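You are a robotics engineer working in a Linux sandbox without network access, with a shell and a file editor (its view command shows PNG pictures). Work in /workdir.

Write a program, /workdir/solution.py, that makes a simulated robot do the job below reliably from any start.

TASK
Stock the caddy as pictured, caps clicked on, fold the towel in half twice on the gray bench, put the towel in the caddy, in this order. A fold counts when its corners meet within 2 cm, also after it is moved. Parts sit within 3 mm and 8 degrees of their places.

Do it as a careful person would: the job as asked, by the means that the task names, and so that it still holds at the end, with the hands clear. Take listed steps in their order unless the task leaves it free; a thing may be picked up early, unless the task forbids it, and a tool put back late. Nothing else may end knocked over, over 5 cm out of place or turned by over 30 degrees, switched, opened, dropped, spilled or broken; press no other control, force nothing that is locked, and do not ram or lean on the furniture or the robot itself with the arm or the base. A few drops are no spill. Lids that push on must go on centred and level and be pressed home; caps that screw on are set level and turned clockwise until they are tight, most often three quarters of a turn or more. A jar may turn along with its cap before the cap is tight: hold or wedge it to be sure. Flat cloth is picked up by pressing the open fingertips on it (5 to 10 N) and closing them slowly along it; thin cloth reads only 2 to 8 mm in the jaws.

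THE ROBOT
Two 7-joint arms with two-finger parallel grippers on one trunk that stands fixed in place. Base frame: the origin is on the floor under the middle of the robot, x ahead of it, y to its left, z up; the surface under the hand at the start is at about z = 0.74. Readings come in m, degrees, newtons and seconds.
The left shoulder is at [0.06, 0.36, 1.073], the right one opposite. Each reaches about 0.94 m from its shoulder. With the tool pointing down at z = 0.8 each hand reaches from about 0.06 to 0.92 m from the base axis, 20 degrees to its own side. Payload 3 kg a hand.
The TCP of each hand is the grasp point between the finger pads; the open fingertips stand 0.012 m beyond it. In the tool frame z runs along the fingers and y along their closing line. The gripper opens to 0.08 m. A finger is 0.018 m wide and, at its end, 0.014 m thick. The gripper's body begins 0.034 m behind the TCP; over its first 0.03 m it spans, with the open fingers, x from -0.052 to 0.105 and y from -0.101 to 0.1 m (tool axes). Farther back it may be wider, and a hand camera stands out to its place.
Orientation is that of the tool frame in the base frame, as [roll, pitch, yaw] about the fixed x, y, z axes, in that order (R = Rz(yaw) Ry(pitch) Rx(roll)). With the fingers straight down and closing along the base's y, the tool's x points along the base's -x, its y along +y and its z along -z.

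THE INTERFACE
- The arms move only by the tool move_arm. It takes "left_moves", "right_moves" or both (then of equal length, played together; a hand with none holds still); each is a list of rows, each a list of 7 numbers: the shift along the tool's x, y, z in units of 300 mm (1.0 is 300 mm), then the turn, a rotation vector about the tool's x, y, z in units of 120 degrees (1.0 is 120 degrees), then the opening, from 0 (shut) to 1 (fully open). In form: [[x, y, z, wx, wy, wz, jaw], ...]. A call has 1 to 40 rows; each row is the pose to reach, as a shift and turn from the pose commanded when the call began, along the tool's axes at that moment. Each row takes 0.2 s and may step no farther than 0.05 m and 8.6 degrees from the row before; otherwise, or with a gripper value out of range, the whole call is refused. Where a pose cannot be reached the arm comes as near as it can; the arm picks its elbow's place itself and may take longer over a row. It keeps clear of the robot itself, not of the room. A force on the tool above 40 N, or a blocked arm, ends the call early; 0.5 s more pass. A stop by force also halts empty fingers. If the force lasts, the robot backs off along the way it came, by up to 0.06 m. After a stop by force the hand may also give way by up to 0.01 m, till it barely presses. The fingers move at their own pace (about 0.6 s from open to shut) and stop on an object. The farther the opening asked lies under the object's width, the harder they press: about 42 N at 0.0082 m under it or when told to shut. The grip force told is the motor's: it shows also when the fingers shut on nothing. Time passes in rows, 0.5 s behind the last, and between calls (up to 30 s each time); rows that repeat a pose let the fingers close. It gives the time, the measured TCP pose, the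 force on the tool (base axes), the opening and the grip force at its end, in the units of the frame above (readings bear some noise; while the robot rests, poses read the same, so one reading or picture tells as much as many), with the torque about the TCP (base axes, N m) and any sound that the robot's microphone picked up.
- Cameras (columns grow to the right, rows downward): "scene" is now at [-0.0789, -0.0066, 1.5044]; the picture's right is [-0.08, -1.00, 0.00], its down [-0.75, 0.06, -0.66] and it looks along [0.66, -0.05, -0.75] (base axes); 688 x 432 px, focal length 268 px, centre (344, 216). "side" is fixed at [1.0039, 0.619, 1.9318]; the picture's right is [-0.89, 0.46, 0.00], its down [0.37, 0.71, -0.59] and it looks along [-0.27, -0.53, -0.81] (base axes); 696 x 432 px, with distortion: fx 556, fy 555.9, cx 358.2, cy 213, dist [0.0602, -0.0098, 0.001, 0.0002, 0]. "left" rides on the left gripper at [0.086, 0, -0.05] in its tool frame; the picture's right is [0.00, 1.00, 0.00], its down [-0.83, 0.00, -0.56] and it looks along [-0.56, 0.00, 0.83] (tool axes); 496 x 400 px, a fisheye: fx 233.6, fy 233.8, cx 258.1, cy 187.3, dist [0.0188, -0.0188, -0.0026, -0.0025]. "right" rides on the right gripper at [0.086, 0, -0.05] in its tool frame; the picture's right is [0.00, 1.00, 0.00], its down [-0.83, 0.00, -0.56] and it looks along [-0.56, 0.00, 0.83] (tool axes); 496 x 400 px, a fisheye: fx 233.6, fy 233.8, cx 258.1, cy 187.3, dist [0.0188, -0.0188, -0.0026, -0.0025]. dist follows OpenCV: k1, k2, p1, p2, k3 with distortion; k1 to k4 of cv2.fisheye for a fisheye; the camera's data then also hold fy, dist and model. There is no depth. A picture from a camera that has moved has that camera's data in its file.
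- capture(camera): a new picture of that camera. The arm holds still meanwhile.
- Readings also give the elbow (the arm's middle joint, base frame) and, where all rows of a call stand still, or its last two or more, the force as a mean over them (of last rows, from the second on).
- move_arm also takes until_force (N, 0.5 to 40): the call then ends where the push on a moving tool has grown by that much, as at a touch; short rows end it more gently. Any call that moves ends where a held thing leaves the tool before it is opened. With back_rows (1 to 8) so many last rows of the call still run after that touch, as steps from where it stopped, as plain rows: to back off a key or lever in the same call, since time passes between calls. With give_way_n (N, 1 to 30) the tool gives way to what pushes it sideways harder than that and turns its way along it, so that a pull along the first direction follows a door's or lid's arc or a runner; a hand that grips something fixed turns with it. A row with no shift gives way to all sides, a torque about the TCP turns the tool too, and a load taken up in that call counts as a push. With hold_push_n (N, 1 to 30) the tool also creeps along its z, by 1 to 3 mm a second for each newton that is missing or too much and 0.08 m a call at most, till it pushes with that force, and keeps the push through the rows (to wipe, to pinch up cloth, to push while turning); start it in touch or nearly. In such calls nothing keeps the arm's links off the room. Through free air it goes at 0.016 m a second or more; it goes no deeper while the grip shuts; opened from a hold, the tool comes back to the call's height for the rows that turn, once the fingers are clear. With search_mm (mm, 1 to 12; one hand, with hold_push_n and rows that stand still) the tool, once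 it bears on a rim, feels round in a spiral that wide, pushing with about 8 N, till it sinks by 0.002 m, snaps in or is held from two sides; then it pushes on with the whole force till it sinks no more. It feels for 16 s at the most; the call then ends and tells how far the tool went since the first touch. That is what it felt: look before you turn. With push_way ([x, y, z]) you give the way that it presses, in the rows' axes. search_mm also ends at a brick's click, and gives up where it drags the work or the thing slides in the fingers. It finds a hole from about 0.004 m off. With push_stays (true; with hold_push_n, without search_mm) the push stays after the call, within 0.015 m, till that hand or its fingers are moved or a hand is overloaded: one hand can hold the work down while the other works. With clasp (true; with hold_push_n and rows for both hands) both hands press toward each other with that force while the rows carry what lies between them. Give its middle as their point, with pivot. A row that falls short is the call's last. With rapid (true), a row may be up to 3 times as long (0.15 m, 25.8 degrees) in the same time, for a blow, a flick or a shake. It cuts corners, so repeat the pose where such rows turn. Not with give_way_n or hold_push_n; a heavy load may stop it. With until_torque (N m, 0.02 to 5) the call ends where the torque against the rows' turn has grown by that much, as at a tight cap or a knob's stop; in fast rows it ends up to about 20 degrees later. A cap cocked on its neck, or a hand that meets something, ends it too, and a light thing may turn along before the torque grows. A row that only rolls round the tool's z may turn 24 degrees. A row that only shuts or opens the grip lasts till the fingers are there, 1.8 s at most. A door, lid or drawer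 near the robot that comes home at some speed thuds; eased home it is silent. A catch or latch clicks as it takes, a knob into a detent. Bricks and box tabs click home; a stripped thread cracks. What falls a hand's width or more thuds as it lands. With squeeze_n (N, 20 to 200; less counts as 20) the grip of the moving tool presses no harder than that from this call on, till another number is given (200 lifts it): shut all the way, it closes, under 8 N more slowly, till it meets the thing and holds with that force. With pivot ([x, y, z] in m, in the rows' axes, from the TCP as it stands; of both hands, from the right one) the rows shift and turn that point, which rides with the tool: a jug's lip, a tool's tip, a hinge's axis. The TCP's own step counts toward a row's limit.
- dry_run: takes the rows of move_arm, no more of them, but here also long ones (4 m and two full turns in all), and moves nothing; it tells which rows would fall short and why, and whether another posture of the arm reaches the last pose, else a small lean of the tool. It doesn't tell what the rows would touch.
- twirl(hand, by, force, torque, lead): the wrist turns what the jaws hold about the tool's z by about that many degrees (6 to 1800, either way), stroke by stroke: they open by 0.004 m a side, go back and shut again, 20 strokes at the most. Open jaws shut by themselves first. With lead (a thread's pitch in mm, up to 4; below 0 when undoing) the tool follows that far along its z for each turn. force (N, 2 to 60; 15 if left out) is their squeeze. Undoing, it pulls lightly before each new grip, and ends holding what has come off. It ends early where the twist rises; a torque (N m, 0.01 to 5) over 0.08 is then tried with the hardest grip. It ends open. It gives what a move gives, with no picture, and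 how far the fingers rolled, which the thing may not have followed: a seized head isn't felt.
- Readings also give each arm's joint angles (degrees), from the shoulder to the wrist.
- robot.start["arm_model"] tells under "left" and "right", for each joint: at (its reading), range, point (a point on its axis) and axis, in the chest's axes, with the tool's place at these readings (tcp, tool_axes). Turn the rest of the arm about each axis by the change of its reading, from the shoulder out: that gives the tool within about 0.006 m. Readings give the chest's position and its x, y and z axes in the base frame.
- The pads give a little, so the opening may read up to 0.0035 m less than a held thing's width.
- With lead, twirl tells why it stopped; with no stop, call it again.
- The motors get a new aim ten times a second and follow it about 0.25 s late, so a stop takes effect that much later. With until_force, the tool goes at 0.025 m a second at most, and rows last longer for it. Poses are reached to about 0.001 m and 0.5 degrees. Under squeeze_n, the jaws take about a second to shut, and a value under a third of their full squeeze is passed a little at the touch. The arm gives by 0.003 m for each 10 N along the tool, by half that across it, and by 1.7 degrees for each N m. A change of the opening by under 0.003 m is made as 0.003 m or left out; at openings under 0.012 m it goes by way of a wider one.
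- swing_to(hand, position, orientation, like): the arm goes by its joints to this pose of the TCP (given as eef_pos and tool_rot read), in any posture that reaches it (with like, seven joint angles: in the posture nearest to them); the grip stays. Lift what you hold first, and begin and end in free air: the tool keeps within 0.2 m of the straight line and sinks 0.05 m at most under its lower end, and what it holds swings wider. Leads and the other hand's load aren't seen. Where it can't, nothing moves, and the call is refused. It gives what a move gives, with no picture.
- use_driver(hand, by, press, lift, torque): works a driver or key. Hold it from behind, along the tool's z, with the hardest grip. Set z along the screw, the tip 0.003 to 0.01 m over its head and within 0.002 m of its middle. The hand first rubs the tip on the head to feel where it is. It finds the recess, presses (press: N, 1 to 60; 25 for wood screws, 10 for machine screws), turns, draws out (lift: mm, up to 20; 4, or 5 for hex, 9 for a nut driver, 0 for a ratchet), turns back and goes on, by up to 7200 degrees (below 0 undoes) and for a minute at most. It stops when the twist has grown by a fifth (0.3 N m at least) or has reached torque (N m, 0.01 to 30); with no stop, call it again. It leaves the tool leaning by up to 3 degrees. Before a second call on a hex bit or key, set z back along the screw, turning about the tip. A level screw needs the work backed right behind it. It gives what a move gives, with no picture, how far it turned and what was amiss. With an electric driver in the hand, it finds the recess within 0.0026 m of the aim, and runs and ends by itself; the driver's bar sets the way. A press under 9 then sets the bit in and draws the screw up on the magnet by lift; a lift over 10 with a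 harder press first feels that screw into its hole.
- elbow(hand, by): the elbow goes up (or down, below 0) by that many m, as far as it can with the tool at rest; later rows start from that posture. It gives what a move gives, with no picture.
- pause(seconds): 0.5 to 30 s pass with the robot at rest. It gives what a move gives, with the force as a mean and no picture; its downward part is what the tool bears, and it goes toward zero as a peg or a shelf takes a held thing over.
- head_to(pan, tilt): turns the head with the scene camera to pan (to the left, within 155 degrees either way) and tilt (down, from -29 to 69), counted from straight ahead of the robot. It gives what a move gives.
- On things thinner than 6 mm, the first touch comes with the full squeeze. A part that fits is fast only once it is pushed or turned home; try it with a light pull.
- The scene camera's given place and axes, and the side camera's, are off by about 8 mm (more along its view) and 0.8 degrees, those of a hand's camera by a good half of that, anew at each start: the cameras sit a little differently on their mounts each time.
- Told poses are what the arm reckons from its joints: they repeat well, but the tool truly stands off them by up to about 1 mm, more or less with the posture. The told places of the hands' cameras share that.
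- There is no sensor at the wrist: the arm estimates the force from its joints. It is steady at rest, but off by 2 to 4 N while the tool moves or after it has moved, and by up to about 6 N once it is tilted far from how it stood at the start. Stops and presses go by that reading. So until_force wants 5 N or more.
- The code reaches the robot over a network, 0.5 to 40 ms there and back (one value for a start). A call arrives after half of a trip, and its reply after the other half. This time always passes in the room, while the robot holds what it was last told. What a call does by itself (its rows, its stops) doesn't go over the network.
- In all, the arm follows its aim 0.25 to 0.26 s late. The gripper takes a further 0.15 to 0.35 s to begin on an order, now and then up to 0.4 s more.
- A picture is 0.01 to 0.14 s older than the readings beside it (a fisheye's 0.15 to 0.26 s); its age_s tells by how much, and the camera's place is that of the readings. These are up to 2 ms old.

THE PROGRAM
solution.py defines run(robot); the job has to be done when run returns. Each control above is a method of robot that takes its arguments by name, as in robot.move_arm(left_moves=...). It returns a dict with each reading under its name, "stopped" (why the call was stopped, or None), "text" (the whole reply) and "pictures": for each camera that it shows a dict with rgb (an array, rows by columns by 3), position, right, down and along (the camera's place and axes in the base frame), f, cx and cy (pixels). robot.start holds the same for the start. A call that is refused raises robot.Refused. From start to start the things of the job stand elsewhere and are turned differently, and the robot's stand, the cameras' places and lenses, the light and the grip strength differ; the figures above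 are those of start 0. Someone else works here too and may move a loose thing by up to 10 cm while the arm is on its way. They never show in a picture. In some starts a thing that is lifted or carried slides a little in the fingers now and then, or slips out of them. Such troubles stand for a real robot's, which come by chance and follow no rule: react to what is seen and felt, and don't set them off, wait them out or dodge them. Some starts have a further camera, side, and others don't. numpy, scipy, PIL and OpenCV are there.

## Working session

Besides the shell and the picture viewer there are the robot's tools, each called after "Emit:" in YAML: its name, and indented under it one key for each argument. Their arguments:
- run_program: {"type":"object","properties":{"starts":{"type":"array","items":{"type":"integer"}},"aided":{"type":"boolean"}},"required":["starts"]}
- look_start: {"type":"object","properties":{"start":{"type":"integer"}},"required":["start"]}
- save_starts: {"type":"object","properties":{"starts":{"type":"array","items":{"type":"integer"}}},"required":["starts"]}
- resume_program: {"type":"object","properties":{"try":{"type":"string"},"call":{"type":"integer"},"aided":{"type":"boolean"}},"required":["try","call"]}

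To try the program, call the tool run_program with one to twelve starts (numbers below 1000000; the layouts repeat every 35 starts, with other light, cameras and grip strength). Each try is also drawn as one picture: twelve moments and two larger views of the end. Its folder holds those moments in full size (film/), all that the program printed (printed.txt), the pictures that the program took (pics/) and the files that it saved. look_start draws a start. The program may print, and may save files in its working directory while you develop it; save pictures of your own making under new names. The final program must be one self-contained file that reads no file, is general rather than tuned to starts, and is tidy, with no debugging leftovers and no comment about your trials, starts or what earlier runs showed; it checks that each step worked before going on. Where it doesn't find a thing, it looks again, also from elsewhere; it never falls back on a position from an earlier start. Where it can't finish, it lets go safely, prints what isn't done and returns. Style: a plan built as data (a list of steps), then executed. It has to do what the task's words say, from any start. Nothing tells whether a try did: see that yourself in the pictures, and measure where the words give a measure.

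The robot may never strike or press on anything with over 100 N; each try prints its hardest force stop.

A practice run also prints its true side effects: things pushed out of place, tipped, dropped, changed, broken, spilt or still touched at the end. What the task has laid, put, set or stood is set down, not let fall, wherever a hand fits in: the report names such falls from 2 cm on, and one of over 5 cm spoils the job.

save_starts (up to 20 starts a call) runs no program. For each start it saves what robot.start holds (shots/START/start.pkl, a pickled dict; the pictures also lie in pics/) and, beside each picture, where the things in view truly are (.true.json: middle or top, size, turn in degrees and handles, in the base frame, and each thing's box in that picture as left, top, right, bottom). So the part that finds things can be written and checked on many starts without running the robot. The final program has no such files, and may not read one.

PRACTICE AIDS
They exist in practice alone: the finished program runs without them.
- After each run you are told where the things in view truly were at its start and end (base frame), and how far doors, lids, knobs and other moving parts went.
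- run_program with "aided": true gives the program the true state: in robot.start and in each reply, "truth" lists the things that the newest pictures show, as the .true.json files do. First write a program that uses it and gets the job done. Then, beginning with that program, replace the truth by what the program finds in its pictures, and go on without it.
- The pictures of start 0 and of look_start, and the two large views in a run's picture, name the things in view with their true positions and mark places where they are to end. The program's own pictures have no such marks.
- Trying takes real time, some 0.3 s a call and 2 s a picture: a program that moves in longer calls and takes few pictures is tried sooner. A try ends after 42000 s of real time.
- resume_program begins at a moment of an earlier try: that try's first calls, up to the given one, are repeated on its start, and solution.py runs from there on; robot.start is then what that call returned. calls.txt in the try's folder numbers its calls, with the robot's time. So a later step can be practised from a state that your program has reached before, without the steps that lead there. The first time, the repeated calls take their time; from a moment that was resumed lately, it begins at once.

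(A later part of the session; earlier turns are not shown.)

```bash
cd /workdir && sed -n 820,1250p solution.py
```

```text
    """place is in the base frame; seat, in the caddy's, is set once it is stocked; doubt is of its turn, in degrees."""
    name: str
    kind: Kind
    colour: str
    place: np.ndarray = None
    seat: np.ndarray = None
    doubt: float = 0.0
    taken_from: list = dataclasses.field(default_factory=list)

    def cloud(self):
        return apply(self.place, self.kind.shape.cloud)

    def covers(self, points):
        return np.all(abs(apply(inverse(self.place), points)[..., :2]) < self.kind.shape.cloud.max(0)[:2], -1)


@dataclasses.dataclass
class Carry:
    """A hand comes to reach, holds the thing at grasp (both in the thing's frame) and sets it down at goal."""
    thing: Thing
    hand: str
    grasp: np.ndarray
    reach: np.ndarray
    width: float
    opening: float
    goal: np.ndarray


def hand_parts(inner, opening):
    """Boxes that bound the hand, endless toward the wrist: x from, x to, |y| from, |y| to, z of the front."""
    a, b = inner / 2, opening / 2
    return np.array([(-0.009, 0.009, a, b + 0.0145, 0.012), (-0.0105, 0.0105, a, b + 0.021, -0.008),
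                     (-0.0105, 0.0105, a, b + 0.027, -0.018), (-0.032, 0.032, 0, 0.102, -0.034),
                     (0, 0.106, 0, 0.018, -0.034), (-0.052, 0.05, 0, 0.05, -0.04)], np.float32)


def corners_of(parts, tools):
    local = np.array([(x, s * y, z) for *xs, y0, y1, z in parts for x in xs for y in (y0, y1) for s in (-1, 1)])
    return local @ tools[..., :3, :3].swapaxes(-1, -2) + tools[..., None, :3, 3]


def gap_to(parts, tools, points):
    """For each tool pose, the least distance from the hand's parts to the points."""
    if len(tools) > 20:
        return np.concatenate([gap_to(parts, tools[i:i + 20], points) for i in range(0, len(tools), 20)])
    local = (points.astype(np.float32) - tools[:, None, :3, 3].astype(np.float32)) @ tools[:, :3, :3].astype(np.float32)
    x, y, z = local[..., 0], abs(local[..., 1]), local[..., 2]
    squares = [(x - np.clip(x, x0, x1)) ** 2 + (y - np.clip(y, y0, y1)) ** 2 + np.maximum(z - front, 0) ** 2
               for x0, x1, y0, y1, front in parts]
    return np.sqrt(np.min(squares, (0, 2), initial=1.0))


def backed(tool, by):
    return shifted(tool, -by * tool[:3, 2])


def grasps_of(kind, widths, spots, rolls=(0,)):
    """Grips across the thing's axis: the tool in its frame as it holds and as it takes, width, spin, pitch and cost.

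    widths gives the width at each spin about the axis; each spot is (height, set back, set aside, cost)."""
    grasps = []
    for pitch, (height, back, aside, cost) in itertools.product(range(-180, 180, 5), spots):
        for spin, width in widths.items():
            tool = pose(height * Z, down(spin, pitch)) @ pose((aside, 0, -back), UPRIGHT)
            if gap_to(hand_parts(0, 0)[3:], tool[None], kind.shape.cloud[::3])[0] > 0.0025:
                grasps += [(tool, tool @ spun(X, roll), width, spin, pitch, cost + (roll != 0)) for roll in rolls]
    return [np.array(column) for column in zip(*grasps)]


ROUND = range(0, 360, 15)
GRASPS = {
    BOTTLE: grasps_of(BOTTLE, dict.fromkeys(ROUND, 0.036),
                      [(0.004, 0, 0, 0), (0.0125, 0, 0, 0.1), (0.0165, 0, 0, 0.4)] +
                      [(height, back, 0, 1 + 60 * back) for height in (0.01, -0.004, -0.018, -0.03)
                       for back in (0.002, 0.006, 0.0095)]),
    BLOCK: grasps_of(BLOCK, {0: 0.0246, 90: 0.0396, 180: 0.0246, 270: 0.0396},
                     [(0.012, 0.002, 0, 0), (0.012, 0.007, 0, 0.1), (0.02, 0.003, 0, 0.3), (0.02, 0.007, 0, 0.5)] +
                     [(height, 0.01, 0, 1) for height in (-0.018, 0, 0.018)], (0, -10, 10)),
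    CAP: grasps_of(CAP, dict.fromkeys(ROUND, 0.026),
                   [(0, back, 0, 30 * back) for back in (0.002, 0.0045, 0.007)] +
                   [(0, back, aside, 1 + 50 * back) for back in (0.005, 0.009, 0.0125) for aside in (-0.005, 0, 0.005)],
                   (0, -10, 10))}
GAZE = np.array([-0.44, 0.0, 0.9])
STRADDLE = 0.018


class Scene:
    """The things as last seen, and the room that they leave to a hand."""

    def __init__(self, arms):
        self.arms = arms
        self.towel, self.caddy = Thing("towel", TOWEL, "orange"), Thing("caddy", CADDY, "white")
        self.board, self.tub = Thing("board", BOARD, "wood"), Thing("tub", TUB, "blue")
        self.goods = [Thing("polish bottle", BOTTLE, "yellow"), Thing("cleaner bottle", BOTTLE, "green"),
                      Thing("first cap", CAP, "black"), Thing("second cap", CAP, "black"),
                      Thing("red block", BLOCK, "red"), Thing("blue block", BLOCK, "blue")]
        self.leaflet = Thing("leaflet", LEAFLET, "white")
        self.middle = None
        self.shunned = {hand: [] for hand in HANDS}

    def named(self, name):
        return next(thing for thing in self.goods if thing.name == name)

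    def nearer_hand(self, point):
        """The right hand wherever it has room to look round a point, else the left."""
        return "right" if norm((point - self.arms["right"].base)[:2]) < 0.66 else "left"

    def move_caddy(self, place):
        self.caddy.place = place
        for thing in self.goods:
            if thing.seat is not None:
                thing.place = place @ thing.seat

    def mark_seated(self, thing, place):
        thing.place, thing.seat = place, inverse(self.caddy.place) @ place

    def ground(self, points):
        """The height of what a thing would rest on under each point."""
        height = np.full(np.shape(points)[:-1], BENCH)
        for thing in (self.towel, self.board, self.tub, self.caddy):
            if thing.place is not None:
                height = np.where(thing.covers(points), thing.cloud()[:, 2].max(), height)
        if self.caddy.place is not None:
            in_bay = np.all(abs(apply(inverse(self.caddy.place), points) - BAY)[..., :2] < BAY_SIZE / 2, -1)
            height = np.where(in_bay, self.caddy.place[2, 3] + BAY[2], height)
        return height

    def settled(self, kind, place):
        """The place, set flat on its ground where it nearly is so; a round thing that does not stand gets a level y."""
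        rot, tilt, snap = place[:3, :3], tilt_of(place), 18 if kind is BOTTLE else 12
        if kind is not BLOCK and snap < tilt < 180 - snap:
            rot = turn(Z, bearing(rot[:, 2])) @ turn(Y, tilt)
        axis = np.argmax(abs(rot[2]))
        up = rot[:, axis] * np.sign(rot[2, axis])
        if up[2] > np.cos(np.radians(snap if kind is CAP or tilt < snap else 5)):
            rot = Rotation.from_rotvec(np.cross(up, Z) / np.sinc(np.arccos(min(up[2], 1)) / np.pi)).as_matrix() @ rot
            height = self.ground(place[:3, 3]) + kind.lift(rot)
            if abs(height - place[2, 3]) < 0.004:
                return pose(at_height(place[:3, 3], height), rot)
        return pose(place[:3, 3], rot)

    def obstacles(self, but=()):
        clouds = [t.cloud() for t in (*self.goods, self.tub) if t.place is not None and t not in but]
        clouds += [apply(t.place, t.kind.shape.middles) for t in (self.board, self.caddy) if t.place is not None]
        clouds += [np.zeros((1, 3)) if self.caddy.place is None else apply(self.caddy.place, BAY_RIM)]
        return np.vstack(clouds)

    def leaflet_gap(self, points):
        """How far the points keep from the leaflet; till it is found, from all the room behind the towel."""
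        place, half = self.leaflet.place, 0.22
        if place is None:
            place, half = pose(self.middle + 0.225 * X, turn(Y, -70)), 0.35
        local = apply(inverse(place), points)
        return np.max([local[..., 2], abs(local[..., 1]) - half, points[..., 2] - BENCH - 0.28], 0)

    def leaflet_room(self, tools):
        """How far the open hand keeps from the leaflet at each pose."""
        parts = hand_parts(0, OPEN)
        gap = self.leaflet_gap(corners_of(parts, tools)).min(1)
        if self.leaflet.place is None:
            return gap
        return np.minimum(gap, gap_to(parts, tools, apply(self.leaflet.place, LEAFLET.shape.middles[::2])) - 0.005)

    def room(self, hand, tools):
        """Degrees left to the joints' ends; it runs out, too, toward the bench, the things and the robot's body."""
        arm = self.arms[hand]
        q, room = arm.solve(tools)
        wrist, flange = arm.forward(q)[3][:, 4], tools[:, :3, 3] - 0.2 * tools[:, :3, 2]
        things = spatial.cKDTree(self.obstacles())
        gaps = [wrist[:, 2] - BENCH - 0.1, self.leaflet_room(tools) - 0.01]
        for point, radius in (wrist, 0.1), (flange, 0.06):
            gaps += [self.leaflet_gap(point) - radius, things.query(point, distance_upper_bound=0.2)[0] - radius]
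        for post, radius in (np.zeros(3), 0.14), (self.arms[OTHER[hand]].base, 0.21):
            gaps += [norm((point - post)[:, :2]) - radius for point in (wrist, flange)]
        gap = np.min(gaps, 0)
        return np.minimum(room, np.where(gap > 0, 5 + 500 * gap, 100 * gap - 1)), q

    def cost_of(self, hand, tools, width, but):
        """What speaks against each pose of a hand with its fingers just open around a thing, and its free room."""
        parts = hand_parts(width, width + 0.008)
        corners = corners_of(parts, tools)
        fine = (corners[..., 2] - self.ground(corners)).min(1) > 0.002 + 0.012 * abs(tools[:, 2, 1])
        for failed in self.shunned[hand]:
            fine &= ((norm(tools[:, :3, 3] - failed[:3, 3]) > 0.03)
                     | (np.sum(tools[:, :3, :3] * failed[:3, :3], (1, 2)) < 2.6))
        fine = np.flatnonzero(fine)
        cost, gap = np.full(len(tools), np.inf), np.zeros(len(tools))
        if len(fine):
            room, q = self.room(hand, tools[fine])
            for by in -0.1 * tools[fine, :3, 2], 0.08 * Z:
                away = tools[fine]
                away[:, :3, 3] += by
                room = np.minimum(room, self.arms[hand].solve(away, q, 8)[1] + 3)
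            points = self.obstacles(but)
            points = points[spatial.cKDTree(tools[fine, :3, 3]).query(points)[0] < 0.17]
            gap[fine] = gap_to(parts, tools[fine], points)
            roll, lean = abs(self.arms[hand].roll(q)), 180 - tilt_of(tools[fine])
            folded = ramp(norm(self.arms[hand].wrist(tools[fine])[:, :2]), 0.42, 0.34) * ramp(lean, 20, 45)
            cost[fine] = np.where((room > 5) & (gap[fine] > 0.002) & (lean < 76) & (folded < 1),
                                  (lean / 40) ** 2 + lean / 100 + roll / 400 + 2 * folded + 2 * ramp(room, 15, 5)
                                  + 2 * ramp(gap[fine], 0.012, 0.002) ** 2, np.inf)
        return cost, gap

    def plan(self, thing, hands, goals, pitches=180, awkward=False):
        """The best way to carry the thing to one of the places that goals(spin) lists; None if there is none."""
        grasps, reaches, widths, spins, pitch, extra = GRASPS[thing.kind]
        places = [thing.place] + [thing.place @ spun(X, 180)] * (thing.kind is BLOCK)
        picks = []
        for hand, place, width in itertools.product(hands, places, np.unique(widths)):
            tools = place @ reaches
            each = np.flatnonzero((widths == width) & (abs(pitch) <= pitches) & ((extra >= 1) == awkward)
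                                  & (tilt_of(tools) > (145 if awkward else 120)) & (abs(tools[:, 2, 1]) < 0.3))
            cost, gap = self.cost_of(hand, tools[each], width, [thing])
            cost += extra[each] + 3 * abs(tools[each, 2, 1])
            picks += [(c, hand, place, k, g) for c, k, g in zip(cost, each, gap) if np.isfinite(c)]
        best, least, known = None, np.inf, {}
        for cost, hand, place, k, gap in sorted(picks, key=lambda pick: pick[0]):
            if cost >= least:
                break
            options = np.array(goals(spins[k]))
            tools = options @ grasps[k]
            key = hand, widths[k], np.round(tools[0] + 1e-6, 4).tobytes()
            if key not in known:
                known[key] = self.cost_of(hand, tools, widths[k], [thing])[0]
            total = cost + known[key] + abs(wrap(tilt_of(options), 90)) / 8
            if total.min() < least:
                least, best = total.min(), (place, Carry(
                    thing, hand, grasps[k], reaches[k], widths[k], widths[k] + np.clip(gap + 0.005, 0.008, 0.022),
                    options[total.argmin()]))
        if best is None:
            return None
        thing.place = best[0]
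        return best[1]

    def headroom(self, path, held=None):
        """The height at which a hand, with what it holds, clears everything along the path."""
        path = np.array([blend(a, b, s) for a, b in zip(path, path[1:]) for s in np.linspace(0, 1, 5)])
        points = self.obstacles([held.thing] if held else [])
        lean = np.sin(np.radians(tilt_of(path))).max()
        near = spatial.cKDTree(path[:, :2, 3]).query(points[:, :2])[0] < 0.14 + 0.15 * lean
        lowest = corners_of(hand_parts(0, OPEN), path)[..., 2].min(1)
        if held:
            lowest = np.minimum(lowest, [apply(t, held.thing.kind.shape.cloud)[:, 2].min()
                                         for t in path @ inverse(held.grasp)])
        return points[near, 2].max(initial=BENCH + 0.02) + 0.02 + (path[:, 2, 3] - lowest).max()

    def free_spots(self, thing, ready):
        """Level spots with room about them: a few on hard ground, and one on the towel, which creeps under a load.

        A thing that is ready for its seat needs little room, in the right hand's reach; any other needs a new spot."""
        spots = self.middle + np.mgrid[-0.12:0.15:0.02, -0.12:0.51:0.02, 0:1].reshape(3, -1).T
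        heights = self.ground(spots[:, None] + np.insert(circle(0.064, 12), 2, 0, 1))
        spots[:, 2] = heights[:, 0]
        others = self.obstacles([thing])
        free = spatial.cKDTree(others[others[:, 2] > BOARD_TOP + 0.002, :2]).query(spots[:, :2])[0]
        stretch = {hand: abs(norm((spots - arm.base)[:, :2]) - 0.56) for hand, arm in self.arms.items()}
        near, far = np.sort(list(stretch.values()), 0)
        on_towel = self.towel.covers(spots[:, None] + np.insert(circle(0.11, 12), 2, 0, 1))
        soft = on_towel.all(1)
        even = (np.ptp(heights, 1) == 0) & (soft == on_towel.any(1))
        for old in [] if ready else [thing.place[:3, 3], *thing.taken_from[-2:]]:
            even &= norm((spots - old)[:, :2]) > 0.07
        costs = np.where(even, 3 * np.maximum(0.13 - free, 0) + np.maximum(far if ready else near, 0.08), np.inf)
        fit = (free > 0.065) & (stretch["right"] < 0.2) if ready else (free > 0.115) & (near < 0.13)
        hard = []
        for i in np.argsort(costs):
            if even[i] and fit[i] and not soft[i] and all(norm(spots[i] - spot) > 0.07 for spot in hard):
                hard.append(spots[i])
        return hard[:3], [spots[np.argmin(costs + 10 * ~soft + far)]]

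    def press_on(self, thing):
        """The hand and the pose (None if none is free) that set both fingertips on a low thing, astride if it rolls."""
        middle, axis, heights = thing.place[:3, 3], bearing(thing.place[:3, 2]), thing.cloud()[:, 2]
        rolls = thing.kind is not BLOCK and 45 < tilt_of(thing.place) < 135
        leans, yaws = (range(-24, 25, 6), (0, 180)) if rolls else ([0], ROUND)
        offs = [0] if thing.kind is CAP else (0, -0.015, 0.015)
        top = (heights.max() - middle[2] + 0.012) * Z
        ways = np.array(list(itertools.product(offs, leans, yaws, range(-40, 41, 5))))
        tools = np.array([pose(middle + off * heading(axis), turn(heading(axis), lean))
                          @ pose(top, down(axis + yaw, pitch)) for off, lean, yaw, pitch in ways])
        costs = {hand: self.cost_of(hand, tools, STRADDLE, [thing])[0] + 100 * abs(ways[:, 0]) for hand in HANDS}
        hand = min(HANDS, key=lambda hand: costs[hand].min())
        return hand, tools[costs[hand].argmin()] if np.ptp(heights) < 0.045 and np.isfinite(costs[hand].min()) else None

    def way_out(self, thing):
        """The short slide along its ground that gives the thing most room within easy reach; None if none is free."""
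        middle, cloud, others = thing.place[:3, 3], thing.cloud(), self.obstacles([thing])
        every, tall = spatial.cKDTree(others), spatial.cKDTree(others[others[:, 2] > BOARD_TOP + 0.002, :2])

        def is_free(way):
            ahead, left, _ = middle + way - self.middle
            return (ahead > -0.16 and abs(left) < 0.54 and self.leaflet_gap(cloud + way).min() > 0.01
                    and self.towel.covers(cloud + way).sum() <= self.towel.covers(cloud).sum()
                    and min(every.query(cloud + share * way)[0].min() for share in (0.2, 0.6, 1)) > 0.004)

        def ease(way):
            stretch = min(abs(norm((middle + way - arm.base)[:2]) - 0.55) for arm in self.arms.values())
            room = min(tall.query((middle + way)[:2])[0], self.leaflet_gap(middle + way) / 2, 0.13)
            return room - max(stretch, 0.1) / 2

        return max(filter(is_free, (0.05 * heading(angle) for angle in ROUND)), key=ease, default=None)

    def stage(self, thing, spots, leans):
        """Places on the spots, the thing leaning so about the fingers' closing line; if lying, its top to the robot."""
        def goals(spin):
            rots = [turn(Y, lean) @ turn(Z, -spin) for lean in leans]
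            return [pose(spot + Z * lift, turned_rot) for spot in spots
                    for rot, lift in zip(rots, map(thing.kind.lift, rots))
                    for turned_rot in turned(rot, 0, 360, 20) if abs(rot[2, 2]) > 0.5 or turned_rot[0, 2] < -0.3]
        return goals

    def viewpoint(self, hand, target, yaw, tilt, distance):
        """The pose in reach that comes nearest to showing the target from that side and distance."""
        changes = np.array(list(itertools.product(range(-180, 180, 20), (0, 15, -12), (0, 0.05, 0.1, 0.2))))
        inward = level(self.arms[hand].base - target)
        rots = [down(yaw + turn_by, tilt + tilt_by) for turn_by, tilt_by, _ in changes]
        tools = np.array([pose(target - rot @ (GAZE * distance + CAMERA) + inward * back, rot)
                          for rot, back in zip(rots, changes[:, 2])])
        tools[:, 2, 3] = np.maximum(tools[:, 2, 3], 0.875)
        room = self.room(hand, tools)[0]
        costs = abs(changes) @ (1 / 30, 1 / 15, 15) + 2 * ramp(room, 15, 3) + np.maximum(3 - room, 0) * 10
        return tools[costs.argmin()]


# ---------------------------------------------------------------- looking around

# Where each hand looks, from the towel's middle: (ahead, to the left), yaw, tilt, distance.
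GOODS_TOUR = [((-0.04, 0.31), 0, 10, 0.29), ((-0.04, 0.31), -90, 10, 0.29), ((-0.04, 0.29), -175, 15, 0.29),
              ((-0.06, 0.12), -170, 0, 0.23), ((0.0, 0.1), -85, 20, 0.24), ((-0.08, 0.14), 0, 0, 0.23)]
CADDY_TOUR = [((-0.04, -0.03), 0, 10, 0.29), ((-0.02, -0.03), 90, 10, 0.29), ((0.0, -0.05), 175, 15, 0.29),
              ((-0.08, -0.25), 170, 0, 0.23), ((0.0, -0.25), 85, 20, 0.24), ((-0.08, -0.25), 0, 0, 0.23)]
SURE = 5


class Lookout:
    """Finds things with the cameras and takes the hands about above them."""

    def __init__(self, robot):
        self.body = Body(robot)
        self.scene = Scene(self.body.arms)
        self.held = None

    def go(self, goals, jaw=None):
        paths = [[self.body.tcp(hand), *self.body.route(hand, goal, 0)] for hand, goal in goals.items()]
        self.body.travel(goals, max(self.scene.headroom(path, self.held) for path in paths), jaw)

    def parking(self, hand):
        return pose((0.38, 0.5 * SIDE[hand], 1.05), down(-60 * SIDE[hand]))

    def park(self, hand, twist=15):
        """Takes the empty hand aside, and its arm to within so many degrees of a plain posture."""
        if not self.body.is_at(hand, self.parking(hand)):
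            self.go({hand: self.parking(hand)}, OPEN)
        if self.body.twist(hand) > twist:
            self.body.unwind(hand, self.parking(hand))

    def make_way(self, hand):
        """Parks the other hand, and this one, too, if it is empty and its arm has wound itself up."""
        self.park(OTHER[hand])
        if not self.held and self.body.twist(hand) > 90:
            self.park(hand)

    def tour(self, tours):
        """The hands' views from each of their stations."""
        views = {hand: [] for hand in tours}
        for stations in zip(*tours.values()):
            self.go({hand: self.scene.viewpoint(hand, self.scene.middle + (*offset, 0), *how)
                     for hand, (offset, *how) in zip(tours, stations)}, OPEN)
            for hand in tours:
                views[hand].append(self.body.look(hand))
        return views

    def look_at(self, hand, target, yaw, tilt=0, distance=0.2):
        self.make_way(hand)
        self.go({hand: self.scene.viewpoint(hand, target, yaw, tilt, distance)}, None if self.held else OPEN)
        return self.body.look(hand)

    def find_towel(self):
        """Finds the towel, about which the work lies, with the head's camera."""
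        robot = self.body.robot
        for pan, tilt in (None, None), (0, 45), (-25, 45), (25, 45), (0, 60):
            if pan is not None:
                self.body.travel({hand: self.parking(hand) for hand in HANDS}, 1.0)
                robot.head_to(pan=pan, tilt=tilt)
            view = View(robot.capture(camera="scene")["pictures"]["scene"])
            grid = np.mgrid[0.1:1.1:0.01, -0.8:0.8:0.01, BENCH:1].transpose(1, 2, 3, 0)[:, :, 0]
            orange = view.sample("orange", grid)
            votes = 2 * ndimage.uniform_filter(orange, 32) - ndimage.uniform_filter(orange, 42)
            if votes.max() > 0.9:
                self.scene.middle = grid.reshape(-1, 3)[votes.argmax()]
                self.scene.towel.place = pose(self.scene.middle + 0.001 * Z, UPRIGHT)
                return
        raise Trouble("the towel is not in sight")

    def survey(self):
        """Sights the hand cameras in and finds everything."""
        for hand in HANDS:
            if self.body.twist(hand) > 45:
                self.park(hand)
        views = self.tour({"left": GOODS_TOUR, "right": CADDY_TOUR})
        for hand in HANDS:
            if not self.body.mount[hand].any():
                self.body.mount[hand] = calibrate(views[hand])
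                views[hand] = [view.corrected(self.body.mount[hand]) for view in views[hand]]
        scene, inner = self.scene, views["left"][3:] + views["right"][:3]
        if self.find_flat(scene.towel, inner, scene.middle, 0.12) and scene.caddy.place is None:
            scene.middle = at_height(scene.towel.place[:3, 3], BENCH)
        self.find_leaflet(inner)
        self.find_flat(scene.board, views["left"][:3], scene.middle + 0.32 * Y, 0.14)
        self.find_flat(scene.tub, views["left"][:3], scene.middle + (0.15, 0.48, 0), 0.18)
        outer = [self.unhidden(view) for view in views["right"][3:]]
        if not self.find_flat(scene.caddy, outer, scene.middle - 0.33 * Y, 0.12):
            self.find_caddy()
        scene.move_caddy(scene.caddy.place)
        loose = [thing for thing in scene.goods if thing.seat is None]
        for thing in loose:
            thing.place = None
        self.find_loose(loose, views["left"], (-0.23, 0.0), (0.27, 0.62))
        self.find_loose([thing for thing in loose if thing.place is None], views["right"], (-0.23, -0.55), (0.27, 0.1))
        for thing in loose:
            if thing.place is not None and (thing.kind is CAP or (thing.kind is BOTTLE and tilt_of(thing.place) < 5)):
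                thing.doubt = 180

    def find_flat(self, thing, views, near, span, strictness=1.0):
        fits = [hunt(thing.kind, thing.colour, views, near, span)]
        if thing.place is not None:
            fits.append(refine(thing.kind.shape, thing.colour, views, thing.place, FLAT, reaches=(9, 5, 3, 2)))
        place, share = max(fits, key=lambda fit: fit[1])
        found = share > strictness * thing.kind.sure
        if found:
            thing.place = place
```

```bash
cd /workdir && sed -n 1250,1680p solution.py
```

```text
            thing.place = place
        return found

    def find_leaflet(self, views):
        """Finds the line of the leaflet's foot, then its ends."""
        place = hunt(LEAFLET, "white", views, self.scene.middle + 0.305 * X, 0.065)[0]
        shifts = np.outer(np.arange(-0.15, 0.15, 0.004), place[:3, 1])
        place = shifted(place, shifts[contrast(LEAFLET.shape, "white", views, place, shifts, 0.005).argmax()])
        place, share = refine(LEAFLET.shape, "white", views, place, FLAT)
        if share > LEAFLET.sure:
            self.scene.leaflet.place = place

    def find_caddy(self):
        """Finds the caddy from two sides; where glare hides much of its rim, a fainter fit from three will do."""
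        near = self.scene.middle - 0.33 * Y if self.scene.caddy.place is None else self.scene.caddy.place[:3, 3]
        views = []
        for yaw, distance, strictness in (90, 0.28, None), (0, 0.28, 1.0), (160, 0.2, 0.6):
            views.append(self.unhidden(self.look_at("right", near - 0.05 * X, yaw, 10, distance)))
            if strictness and self.find_flat(self.scene.caddy, views, near, 0.14, strictness):
                return self.scene.move_caddy(self.scene.caddy.place)
        raise Trouble("the caddy is not in sight")

    def follow_caddy(self, view):
        """Takes down a small shift of the caddy; tells whether the view shows it about where it was."""
        views = [self.unhidden(view)]
        place, share = max((refine(CADDY.shape, "white", views, self.scene.caddy.place, FLAT, reaches=reaches)
                            for reaches in ((3, 2, 2), (8, 5, 3, 2))), key=lambda fit: fit[1])
        if share > CADDY.sure:
            self.scene.move_caddy(place)
        return share > CADDY.sure

    def unhidden(self, view, but=None):
        """The view without what is held and what stands in the caddy."""
        if self.held:
            view = view.without(apply(view.tool @ inverse(self.held.grasp), self.held.thing.kind.shape.cloud))
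        for thing in self.scene.goods:
            if thing.seat is not None and thing is not but:
                view = view.without(thing.cloud())
        return view

    def find_loose(self, things, views, low, high):
        """Looks for the things between two corners, counted from the towel's middle."""
        scene, fits = self.scene, {}
        for thing in things:
            kind, colour = thing.kind, thing.colour
            if colour not in fits:
                size = 0.03 if kind is CAP else 0.05
                spots = blobs(colour, views, scene.middle[:2] + low, scene.middle[:2] + high, size)
                fits[colour] = [hunt(kind, colour, views, spot, 0.032 if kind is BOTTLE else 0.016,
                                     (0.001, max(scene.ground(spot), BOARD_TOP) - BENCH)) for spot in spots]
            taken = [t.place[:3, 3] for t in scene.goods if t.place is not None and t is not thing]
            free = [(place, share) for place, share in fits[colour]
                    if share > kind.sure and all(norm((place[:3, 3] - p)[:2]) > 0.015 for p in taken)
                    and any(view.sample(colour, apply(place, 0.6 * kind.shape.cloud)).mean() > 0.1 for view in views)]
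            if free:
                self.note(thing, max(free, key=lambda fit: fit[1])[0], views)

    def note(self, thing, place, views):
        """Takes down a loose thing's place, with the way that a cap opens or a label faces."""
        place = self.scene.settled(thing.kind, place)
        place = refine(thing.kind.shape, thing.colour, views, place, FLAT, reaches=(3, 2))[0]
        thing.place, thing.doubt = self.scene.settled(thing.kind, place), 0
        if thing.kind is CAP:
            place, evidence = hollow_end_down(thing.place, views)
            thing.place, thing.doubt = self.scene.settled(CAP, place), 180 * (evidence < 0.6)
        if thing.kind is BOTTLE and tilt_of(thing.place) < 5:
            thing.place, thing.doubt = label_forward(thing.place, thing.colour, views)

    def look_around(self, thing, hand):
        """Finds a thing anew near where it was, from two sides, or three while its label or hollow is unseen."""
        near, views = thing.place[:3, 3], []
        corner = (near - self.scene.middle)[:2]
        facing = bearing(-self.body.tcp(hand)[:3, 0])
        yaws = bearing(near - self.body.arms[hand].base) + np.array([-55, 55, -150 * SIDE[hand]])
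        for yaw in sorted(yaws[:2], key=lambda yaw: abs(wrap(yaw - facing))) + [yaws[2]]:
            views.append(self.unhidden(self.look_at(hand, near, yaw, -15 if thing.kind is BOTTLE else -5, 0.2)))
            if len(views) > 1:
                thing.place = None
                self.find_loose([thing], views, corner - 0.13, corner + 0.13)
                if thing.place is not None and thing.doubt <= SURE:
                    return
        if thing.place is None:
            raise Trouble(f"the {thing.name} is not where it was")
        thing.doubt *= thing.doubt > 2 * SURE


# ---------------------------------------------------------------- stocking the caddy

CAP_ON_NECK = 0.0405
SQUEEZE = {BOTTLE: 30, BLOCK: 30, CAP: 200}
PLAY = {BOTTLE: 0.0024, BLOCK: 0.0014, CAP: 0.002}
PROBES = [(0, 0), (-1, 0), (1, 0), (0, 1), (0, -1), (1.5, 1), (-1.5, -1), (1.5, -1), (-1.5, 1)]
MEETING = np.array([0.45, 0.0, 1.0])


class Stocker(Lookout):
    """Brings the goods to their seats, by way of a free spot where one grip will not do."""

    def seat_of(self, thing, bottle):
        """Where the thing belongs, in the base frame."""
        if bottle:
            return pose(bottle.place[:3, 3] + CAP_ON_NECK * Z, UPRIGHT)
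        spot = (*POCKETS[thing.colour], BAY[2] + thing.kind.lift(UPRIGHT))
        return self.scene.caddy.place @ pose(spot, turn(Z, 180 if thing.kind is BOTTLE else 90))

    def stock(self, name, on=None):
        thing, bottle = self.scene.named(name), on and self.scene.named(on)
        for moves in range(8):
            if thing.place is None:
                self.find_at_seat(thing, bottle)
            if thing.seat is not None and (self.press_cap(thing) if bottle else self.check_seat(thing)):
                return
            if thing.doubt > SURE:
                self.look_around(thing, self.scene.nearer_hand(thing.place[:3, 3]))
            carry, finish = self.next_carry(thing, bottle, bold=moves > 0)
            if carry is None:
                self.draw_clear(thing)
            elif self.pick(carry):
                finish(carry)
        raise Trouble(f"the {name} cannot be brought to its seat")

    def next_carry(self, thing, bottle, bold):
        """The next move toward the seat and its second half; if bold, an awkward grip comes before a change of spot."""
        scene, seat = self.scene, self.seat_of(thing, bottle)
        turns = {BOTTLE: [0], BLOCK: [0, 180], CAP: ROUND}[thing.kind]
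        if thing.doubt <= SURE:
            carry = scene.plan(thing, ["right"],
                               lambda spin: [seat @ spun(Z, a - spin * (thing.kind is CAP)) for a in turns], 15)
            if carry:
                return carry, lambda carry: self.insert(carry, bottle)
        if thing.kind is CAP and tilt_of(thing.place) > 125:
            for awkward, hand in itertools.product((False, True), HANDS):
                carry = scene.plan(thing, [hand], lambda spin: [thing.place], awkward=awkward)
                if carry:
                    return carry, self.turn_over
        others = [t for t in scene.goods if t is not thing and t.seat is None and t.place is not None]
        others = [t for t in others if norm(t.place[:3, 3] - thing.place[:3, 3]) < 0.13]
        others.sort(key=lambda t: norm(t.place[:3, 3] - thing.place[:3, 3]))
        ways = [(thing, 0, False)] + [(thing, 0, True)] * bold
        ways += [(thing, 90, False), (thing, 0, True), (thing, 90, True)]
        ways += [(t, lean, awkward) for awkward in (False, True) for t in others for lean in (0, 90, 180)]
        for mover, lean, awkward in ways:
            offs = (0, -7, 7, -14, 14) if mover.kind is CAP else (0,)
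            leans = [side + off for side in {lean, wrap(-lean)} for off in offs]
            for spots in filter(len, scene.free_spots(mover, ready=mover is thing and lean == 0)):
                carry = scene.plan(mover, HANDS, scene.stage(mover, spots, leans), awkward=awkward)
                if carry:
                    return carry, self.set_down
        return None, None

    def draw_clear(self, thing):
        """Draws a low thing that no grip can get at toward more room, under the fingertips."""
        body, (hand, tool), way = self.body, self.scene.press_on(thing), self.scene.way_out(thing)
        if tool is None or way is None:
            raise Trouble(f"no grip is free on the {thing.name}")
        self.make_way(hand)
        self.go({hand: shifted(tool, 0.02 * Z)}, STRADDLE)
        body.shift([hand], -0.026 * Z, step=0.002, until_force=5)
        push = {"hold_push_n": 6, "push_way": (-body.tcp(hand)[2, :3]).tolist()}
        body.move({hand: body.tcp(hand)}, rows=5, **push)
        body.shift([hand], way, step=0.004, **push)
        body.shift([hand], 0.07 * Z, step=0.01)
        thing.place = shifted(thing.place, way)
        self.look_around(thing, hand)

    def pick(self, carry):
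        """Takes the thing, unless a last look shows it elsewhere than planned."""
        body, thing, hand = self.body, carry.thing, carry.hand
        self.make_way(hand)
        self.scene.shunned[hand].append(thing.place @ carry.reach)
        self.go({hand: backed(thing.place @ carry.reach, 0.1)}, carry.opening)
        self.scene.shunned[hand].pop()
        slack = SLID if thing.kind is BOTTLE and tilt_of(thing.place) < 5 else FLAT
        place, share = refine(thing.kind.shape, thing.colour, [body.look(hand)], thing.place, slack)
        if share < 0.7 * thing.kind.sure or norm(place[:3, 3] - thing.place[:3, 3]) > 0.005:
            self.look_around(thing, hand)
            return False
        tool = place @ carry.reach
        body.move({hand: backed(tool, 0.065)})
        if body.move({hand: tool}, until_force=9) or norm(body.tcp(hand)[:3, 3] - tool[:3, 3]) > 0.003:
            body.move({hand: backed(tool, 0.1)})
            self.scene.shunned[hand].append(tool)
            raise Trouble(f"something is in the way to the {thing.name}")
        body.move({hand: tool}, jaw=0, rows=3, squeeze_n=SQUEEZE[thing.kind])
        self.held = carry
        thing.taken_from.append(place[:3, 3])
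        self.check_grip()
        body.shift([hand], 0.02 * Z, step=0.01)
        self.check_grip()
        return True

    def is_holding(self):
        return self.held is not None and self.body.width(self.held.hand) > 0.008

    def check_grip(self):
        if abs(self.body.width(self.held.hand) + 0.001 - self.held.width) > 0.004:
            raise Trouble(f"the {self.held.thing.name} is not in the grip")

    def bring(self, aim):
        """Carries the held thing to the pose that aim() gives for its grip; returns the view from there."""
        for _ in range(4):
            try:
                self.go({self.held.hand: aim()})
                return self.look_at_grip()
            except Trouble as trouble:
                self.look_at_grip()
                if "blocked" in str(trouble):
                    break
        raise Trouble(f"the {self.held.thing.name} cannot be carried there")

    def look_at_grip(self):
        """A view that tells whether the held thing has slid in the fingers."""
        carry, thing = self.held, self.held.thing
        view = self.body.look(carry.hand)
        self.check_grip()
        guess = view.tool @ inverse(carry.grasp)
        place, gain = in_fingers(thing.kind.shape, view, guess)
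        slid = (place[:3, 3] - guess[:3, 3]) @ view.tool[:3, :3]
        if gain > (0.15 if thing.kind is BOTTLE else 0.05):
            askew = abs(slid[0]) > 0.004 or angle_between(place, guess) > 6
            guess = place if askew else shifted(guess, slid[2] * view.tool[:3, 2])
        if thing.kind is BOTTLE and tilt_of(guess) < 20:
            guess = guess @ spun(Z, label_turn(guess, view) or 0)
        carry.grasp = inverse(guess) @ view.tool
        return view

    def let_go(self):
        carry, hand = self.held, self.held.hand
        carry.thing.place = self.body.tcp(hand) @ inverse(carry.grasp)
        self.body.move({hand: self.body.tcp(hand)}, jaw=carry.width + 0.01)
        self.held = None
        self.body.shift([hand], 0.07 * Z, step=0.015)

    def set_down(self, carry):
        """Sets the held thing down at the carry's goal without pressing it, and finds it there."""
        body, hand, thing = self.body, carry.hand, carry.thing
        planned = carry.goal @ carry.grasp

        def aim(above):
            tool = planned
            if thing.kind is not CAP and tilt_of(carry.goal) < 10:
                lean = np.cross((tool @ inverse(carry.grasp))[:3, 2], Z) @ tool[:3, 1]
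                tool = tool @ spun(Y, np.degrees(lean))
            lowest = min(apply(tool @ inverse(carry.grasp), thing.kind.shape.cloud)[:, 2].min(),
                         corners_of(hand_parts(0, carry.opening), tool)[:, 2].min())
            return shifted(tool, (self.scene.ground(carry.goal[:3, 3]) + above - lowest) * Z)

        self.bring(lambda: aim(0.03))
        body.move({hand: aim(0.01)}, step=0.01)
        body.move({hand: aim(0.002)}, step=0.002, until_force=5)
        self.let_go()
        self.look_around(thing, hand)

    def turn_over(self, carry):
        """Passes the held cap to the other hand, which takes it crosswise from its closed end and sets it down."""
        body, scene, cap, giver = self.body, self.scene, carry.thing, carry.hand
        taker = OTHER[giver]
        giving, taking = (turn(Y, roll) @ down(90 * SIDE[hand], 90) for hand, roll in ((giver, -45), (taker, -135)))

        def offer():
            return pose(MEETING, giving @ turn(Y, -np.degrees(np.arctan2(carry.grasp[2, 0], carry.grasp[2, 2]))))

        def take(short):
            return backed(pose((body.tcp(giver) @ inverse(carry.grasp))[:3, 3], taking), short)

        self.bring(offer)
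        self.go({giver: offer()})
        self.go({taker: take(0.1)}, carry.width + 0.022)
        self.look_at_grip()
        body.move({taker: take(0.04)})
        if body.move({taker: take(0.007)}, until_force=9):
            body.move({taker: take(0.1)})
            raise Trouble(f"the {cap.name} cannot be passed on")
        body.move({taker: body.tcp(taker)}, jaw=0, rows=3, squeeze_n=SQUEEZE[CAP])
        if abs(body.width(taker) + 0.001 - carry.width) > 0.004:
            body.move({taker: body.tcp(taker)}, jaw=carry.width + 0.022)
            body.move({taker: take(0.1)})
            raise Trouble(f"the {cap.name} cannot be passed on")
        body.move({giver: body.tcp(giver)}, jaw=carry.width + 0.02)
        body.move({giver: backed(body.tcp(giver), 0.1)}, step=0.02)
        grasp = pose(0.007 * Z, down())
        self.held = carry = Carry(cap, taker, grasp, grasp, carry.width, carry.width + 0.01, None)
        self.make_way(taker)
        for spots in filter(len, scene.free_spots(cap, ready=True)):
            goals = np.array(scene.stage(cap, spots, [0])(0))
            cost = scene.cost_of(taker, goals @ grasp, carry.width, [cap])[0]
            if np.isfinite(cost.min()):
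                carry.goal = goals[cost.argmin()]
                return self.set_down(carry)
        raise Trouble(f"no spot is free for the {cap.name}")

    def aside(self):
        """A free spot for the held thing, in reach of the hand that holds it."""
        hard, soft = self.scene.free_spots(self.held.thing, ready=self.held.hand == "right")
        return next((spot for spot in hard if norm((spot - self.body.arms[self.held.hand].base)[:2]) < 0.76), soft[0])

    def insert(self, carry, bottle):
        """Seats the held thing and lets go; if it slips out right over its seat, it is looked for there."""
        body, thing = self.body, carry.thing
        try:
            self.lower_to_seat(carry, bottle)
        except Trouble:
            off = body.tcp(carry.hand) @ inverse(carry.grasp) - self.seat_of(thing, bottle)
            if self.is_holding() or norm(off[:2, 3]) > 0.025:
                raise
            self.let_go()
            return self.find_at_seat(thing, bottle)
        self.let_go()
        self.scene.mark_seated(thing, self.seat_of(thing, bottle))

    def find_at_seat(self, thing, bottle):
        """Looks for a lost thing at its seat, into which it may have dropped, straight or askew."""
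        seat, thing.place = self.seat_of(thing, bottle), None
        views = [self.unhidden(self.look_at("right", seat[:3, 3], yaw, -5), bottle) for yaw in (-70, 0, 70)]
        askew = [seat @ pose(0.008 * (way + Z), turn(np.cross(Z, way), lean))
                 for way in (X, Y, -X, -Y) for lean in (15, 35)]
        place, share = max((refine(thing.kind.shape, thing.colour, views, guess, LOOSE, reaches=(5, 3, 2, 2))
                            for guess in [seat, *askew]), key=lambda fit: fit[1])
        if share < thing.kind.sure:
            raise Trouble(f"the {thing.name} is not in sight")
        if thing.kind is BOTTLE:
            place = label_forward(place, thing.colour, views)[0]
        thing.place, thing.doubt = place, 0
        if norm((place - seat)[:3, 3]) < 0.004 and (bottle or angle_between(place, seat) < 8):
            self.scene.mark_seated(thing, seat)

    def lower_to_seat(self, carry, bottle):
        """Brings the held thing into its pocket or onto its bottle."""
        body, scene, thing, hand = self.body, self.scene, carry.thing, carry.hand
        depth = 0.012 if bottle else POCKET_DEPTH
        turn_in_seat = inverse(self.seat_of(thing, bottle)) @ carry.goal

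        def aim(above):
            return shifted(self.seat_of(thing, bottle) @ turn_in_seat @ carry.grasp, above * Z)

        def over_caddy():
            return aim(0.04) if bottle else shifted(aim(0.1), 0.04 * scene.caddy.place[:3, 0])

        if not self.follow_caddy(self.bring(over_caddy)):
            self.find_caddy()
            self.bring(over_caddy)
        for _ in range(2):
            if not np.isfinite(scene.cost_of(hand, aim(0)[None], carry.width, [thing, bottle])[0][0]):
                break
            body.move({hand: [aim(body.tcp(hand)[2, 3] - aim(0)[2, 3]), aim(depth + 0.015)]})
            view = self.unhidden(self.look_at_grip(), bottle)
            if bottle:
                bottle.place = refine(BOTTLE.shape, bottle.colour, [view], bottle.place, STILL)[0]
            else:
                scene.move_caddy(refine(CADDY.shape, "white", [view], scene.caddy.place, STILL, reaches=(3, 2, 2))[0])
            if self.feel_in(aim(0), depth):
                if bottle and not body.clicked:
                    tool = body.tcp(hand)
                    body.move({hand: tool}, rows=8, hold_push_n=28, push_way=(-tool[2, :3]).tolist())
                return
        raise Trouble(f"the {thing.name} does not go in")

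    def feel_in(self, home, depth):
        """Lowers the held thing gently toward home, and round about where it meets the rim; tells whether it sank."""
        body, hand = self.body, self.held.hand
        ahead = level(home[:3, 0]) * PLAY[self.held.thing.kind]
        clear = []
        for x, y in PROBES:
            tool = shifted(home, x * ahead + y * np.cross(Z, ahead))
            if body.move({hand: clear + [shifted(tool, (depth + 0.003) * Z)]}, step=0.01, until_force=15):
                break
            body.move({hand: shifted(tool, -0.003 * Z)}, step=0.002, until_force=6)
            if 0.004 < body.tcp(hand)[2, 3] - home[2, 3] < depth - 0.005:
                body.move({hand: body.tcp(hand)}, rows=8, hold_push_n=12, push_way=(-tool[2, :3]).tolist())
            self.check_grip()
            if body.tcp(hand)[2, 3] - home[2, 3] < depth - 0.008:
                return True
            clear = [shifted(tool, (depth + 0.002) * Z)]
        body.shift([hand], 0.015 * Z, step=0.005)
        return False

    def check_seat(self, thing):
        """Looks from the side whether the thing stands in its pocket; a bottle whose label faces off is loose again."""
        scene, side = self.scene, -np.sign(POCKETS[thing.colour][1] - 0.06)
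        for yaw, tilt in (80 * side, -10), (0, 0), (130 * side, -10):
            view = self.look_at("right", thing.place[:3, 3], yaw, tilt, 0.2)
            self.follow_caddy(view)
            view = self.unhidden(view, thing)
            place, share = refine(thing.kind.shape, thing.colour, [view], thing.place, SLID)
            if share > 0.7 * thing.kind.sure and norm(place[:3, 3] - thing.place[:3, 3]) < 0.004:
                off = (thing.kind is BOTTLE and label_turn(place, view)) or 0
                if abs(off) > 5.5:
                    thing.place, thing.seat = scene.caddy.place @ thing.seat @ spun(Z, off), None
                return abs(off) <= 5.5
        thing.seat = None
        raise Trouble(f"the {thing.name} is not in its seat")

    def press_cap(self, cap):
        """Feels for the cap and presses it with both fingertips, unless it has been heard to click."""
        body = self.body
        top = pose(cap.place[:3, 3] + 0.02 * Z, body.tcp("right")[:3, :3])
        for _ in range(2):
            if body.clicked:
                break
            self.go({"right": shifted(top, 0.015 * Z)}, 0.013)
            if body.move({"right": shifted(top, -0.004 * Z)}, until_force=6):
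                body.move({"right": body.tcp("right")}, rows=10, hold_push_n=30)
            body.shift(["right"], 0.04 * Z, step=0.01)
        if not body.clicked:
            cap.seat = None
            raise Trouble(f"the {cap.name} does not click")
        body.clicked = False
        return True

    def free_hands(self):
        """Lets go of what is held at a free spot, and raises the hands."""
        body = self.body
        if self.is_holding():
            hand = self.held.hand
            body.shift([hand], 0.03 * Z, step=0.01)
            above = pose(self.aside() + 0.13 * Z, body.tcp(hand)[:3, :3])
            body.move({hand: body.route(hand, above, 0.96)})
            body.shift([hand], -0.115 * Z, until_force=5)
            self.let_go()
        self.held = None
        for hand in HANDS:
            body.rise(hand, 0.93)

    def look_again(self):
        if self.scene.middle is not None:
            self.survey()


# ---------------------------------------------------------------- the towel

SHEET, STRIP, PACKET = (0.342, 0.342), (0.346, 0.166), (0.172, 0.168)
```

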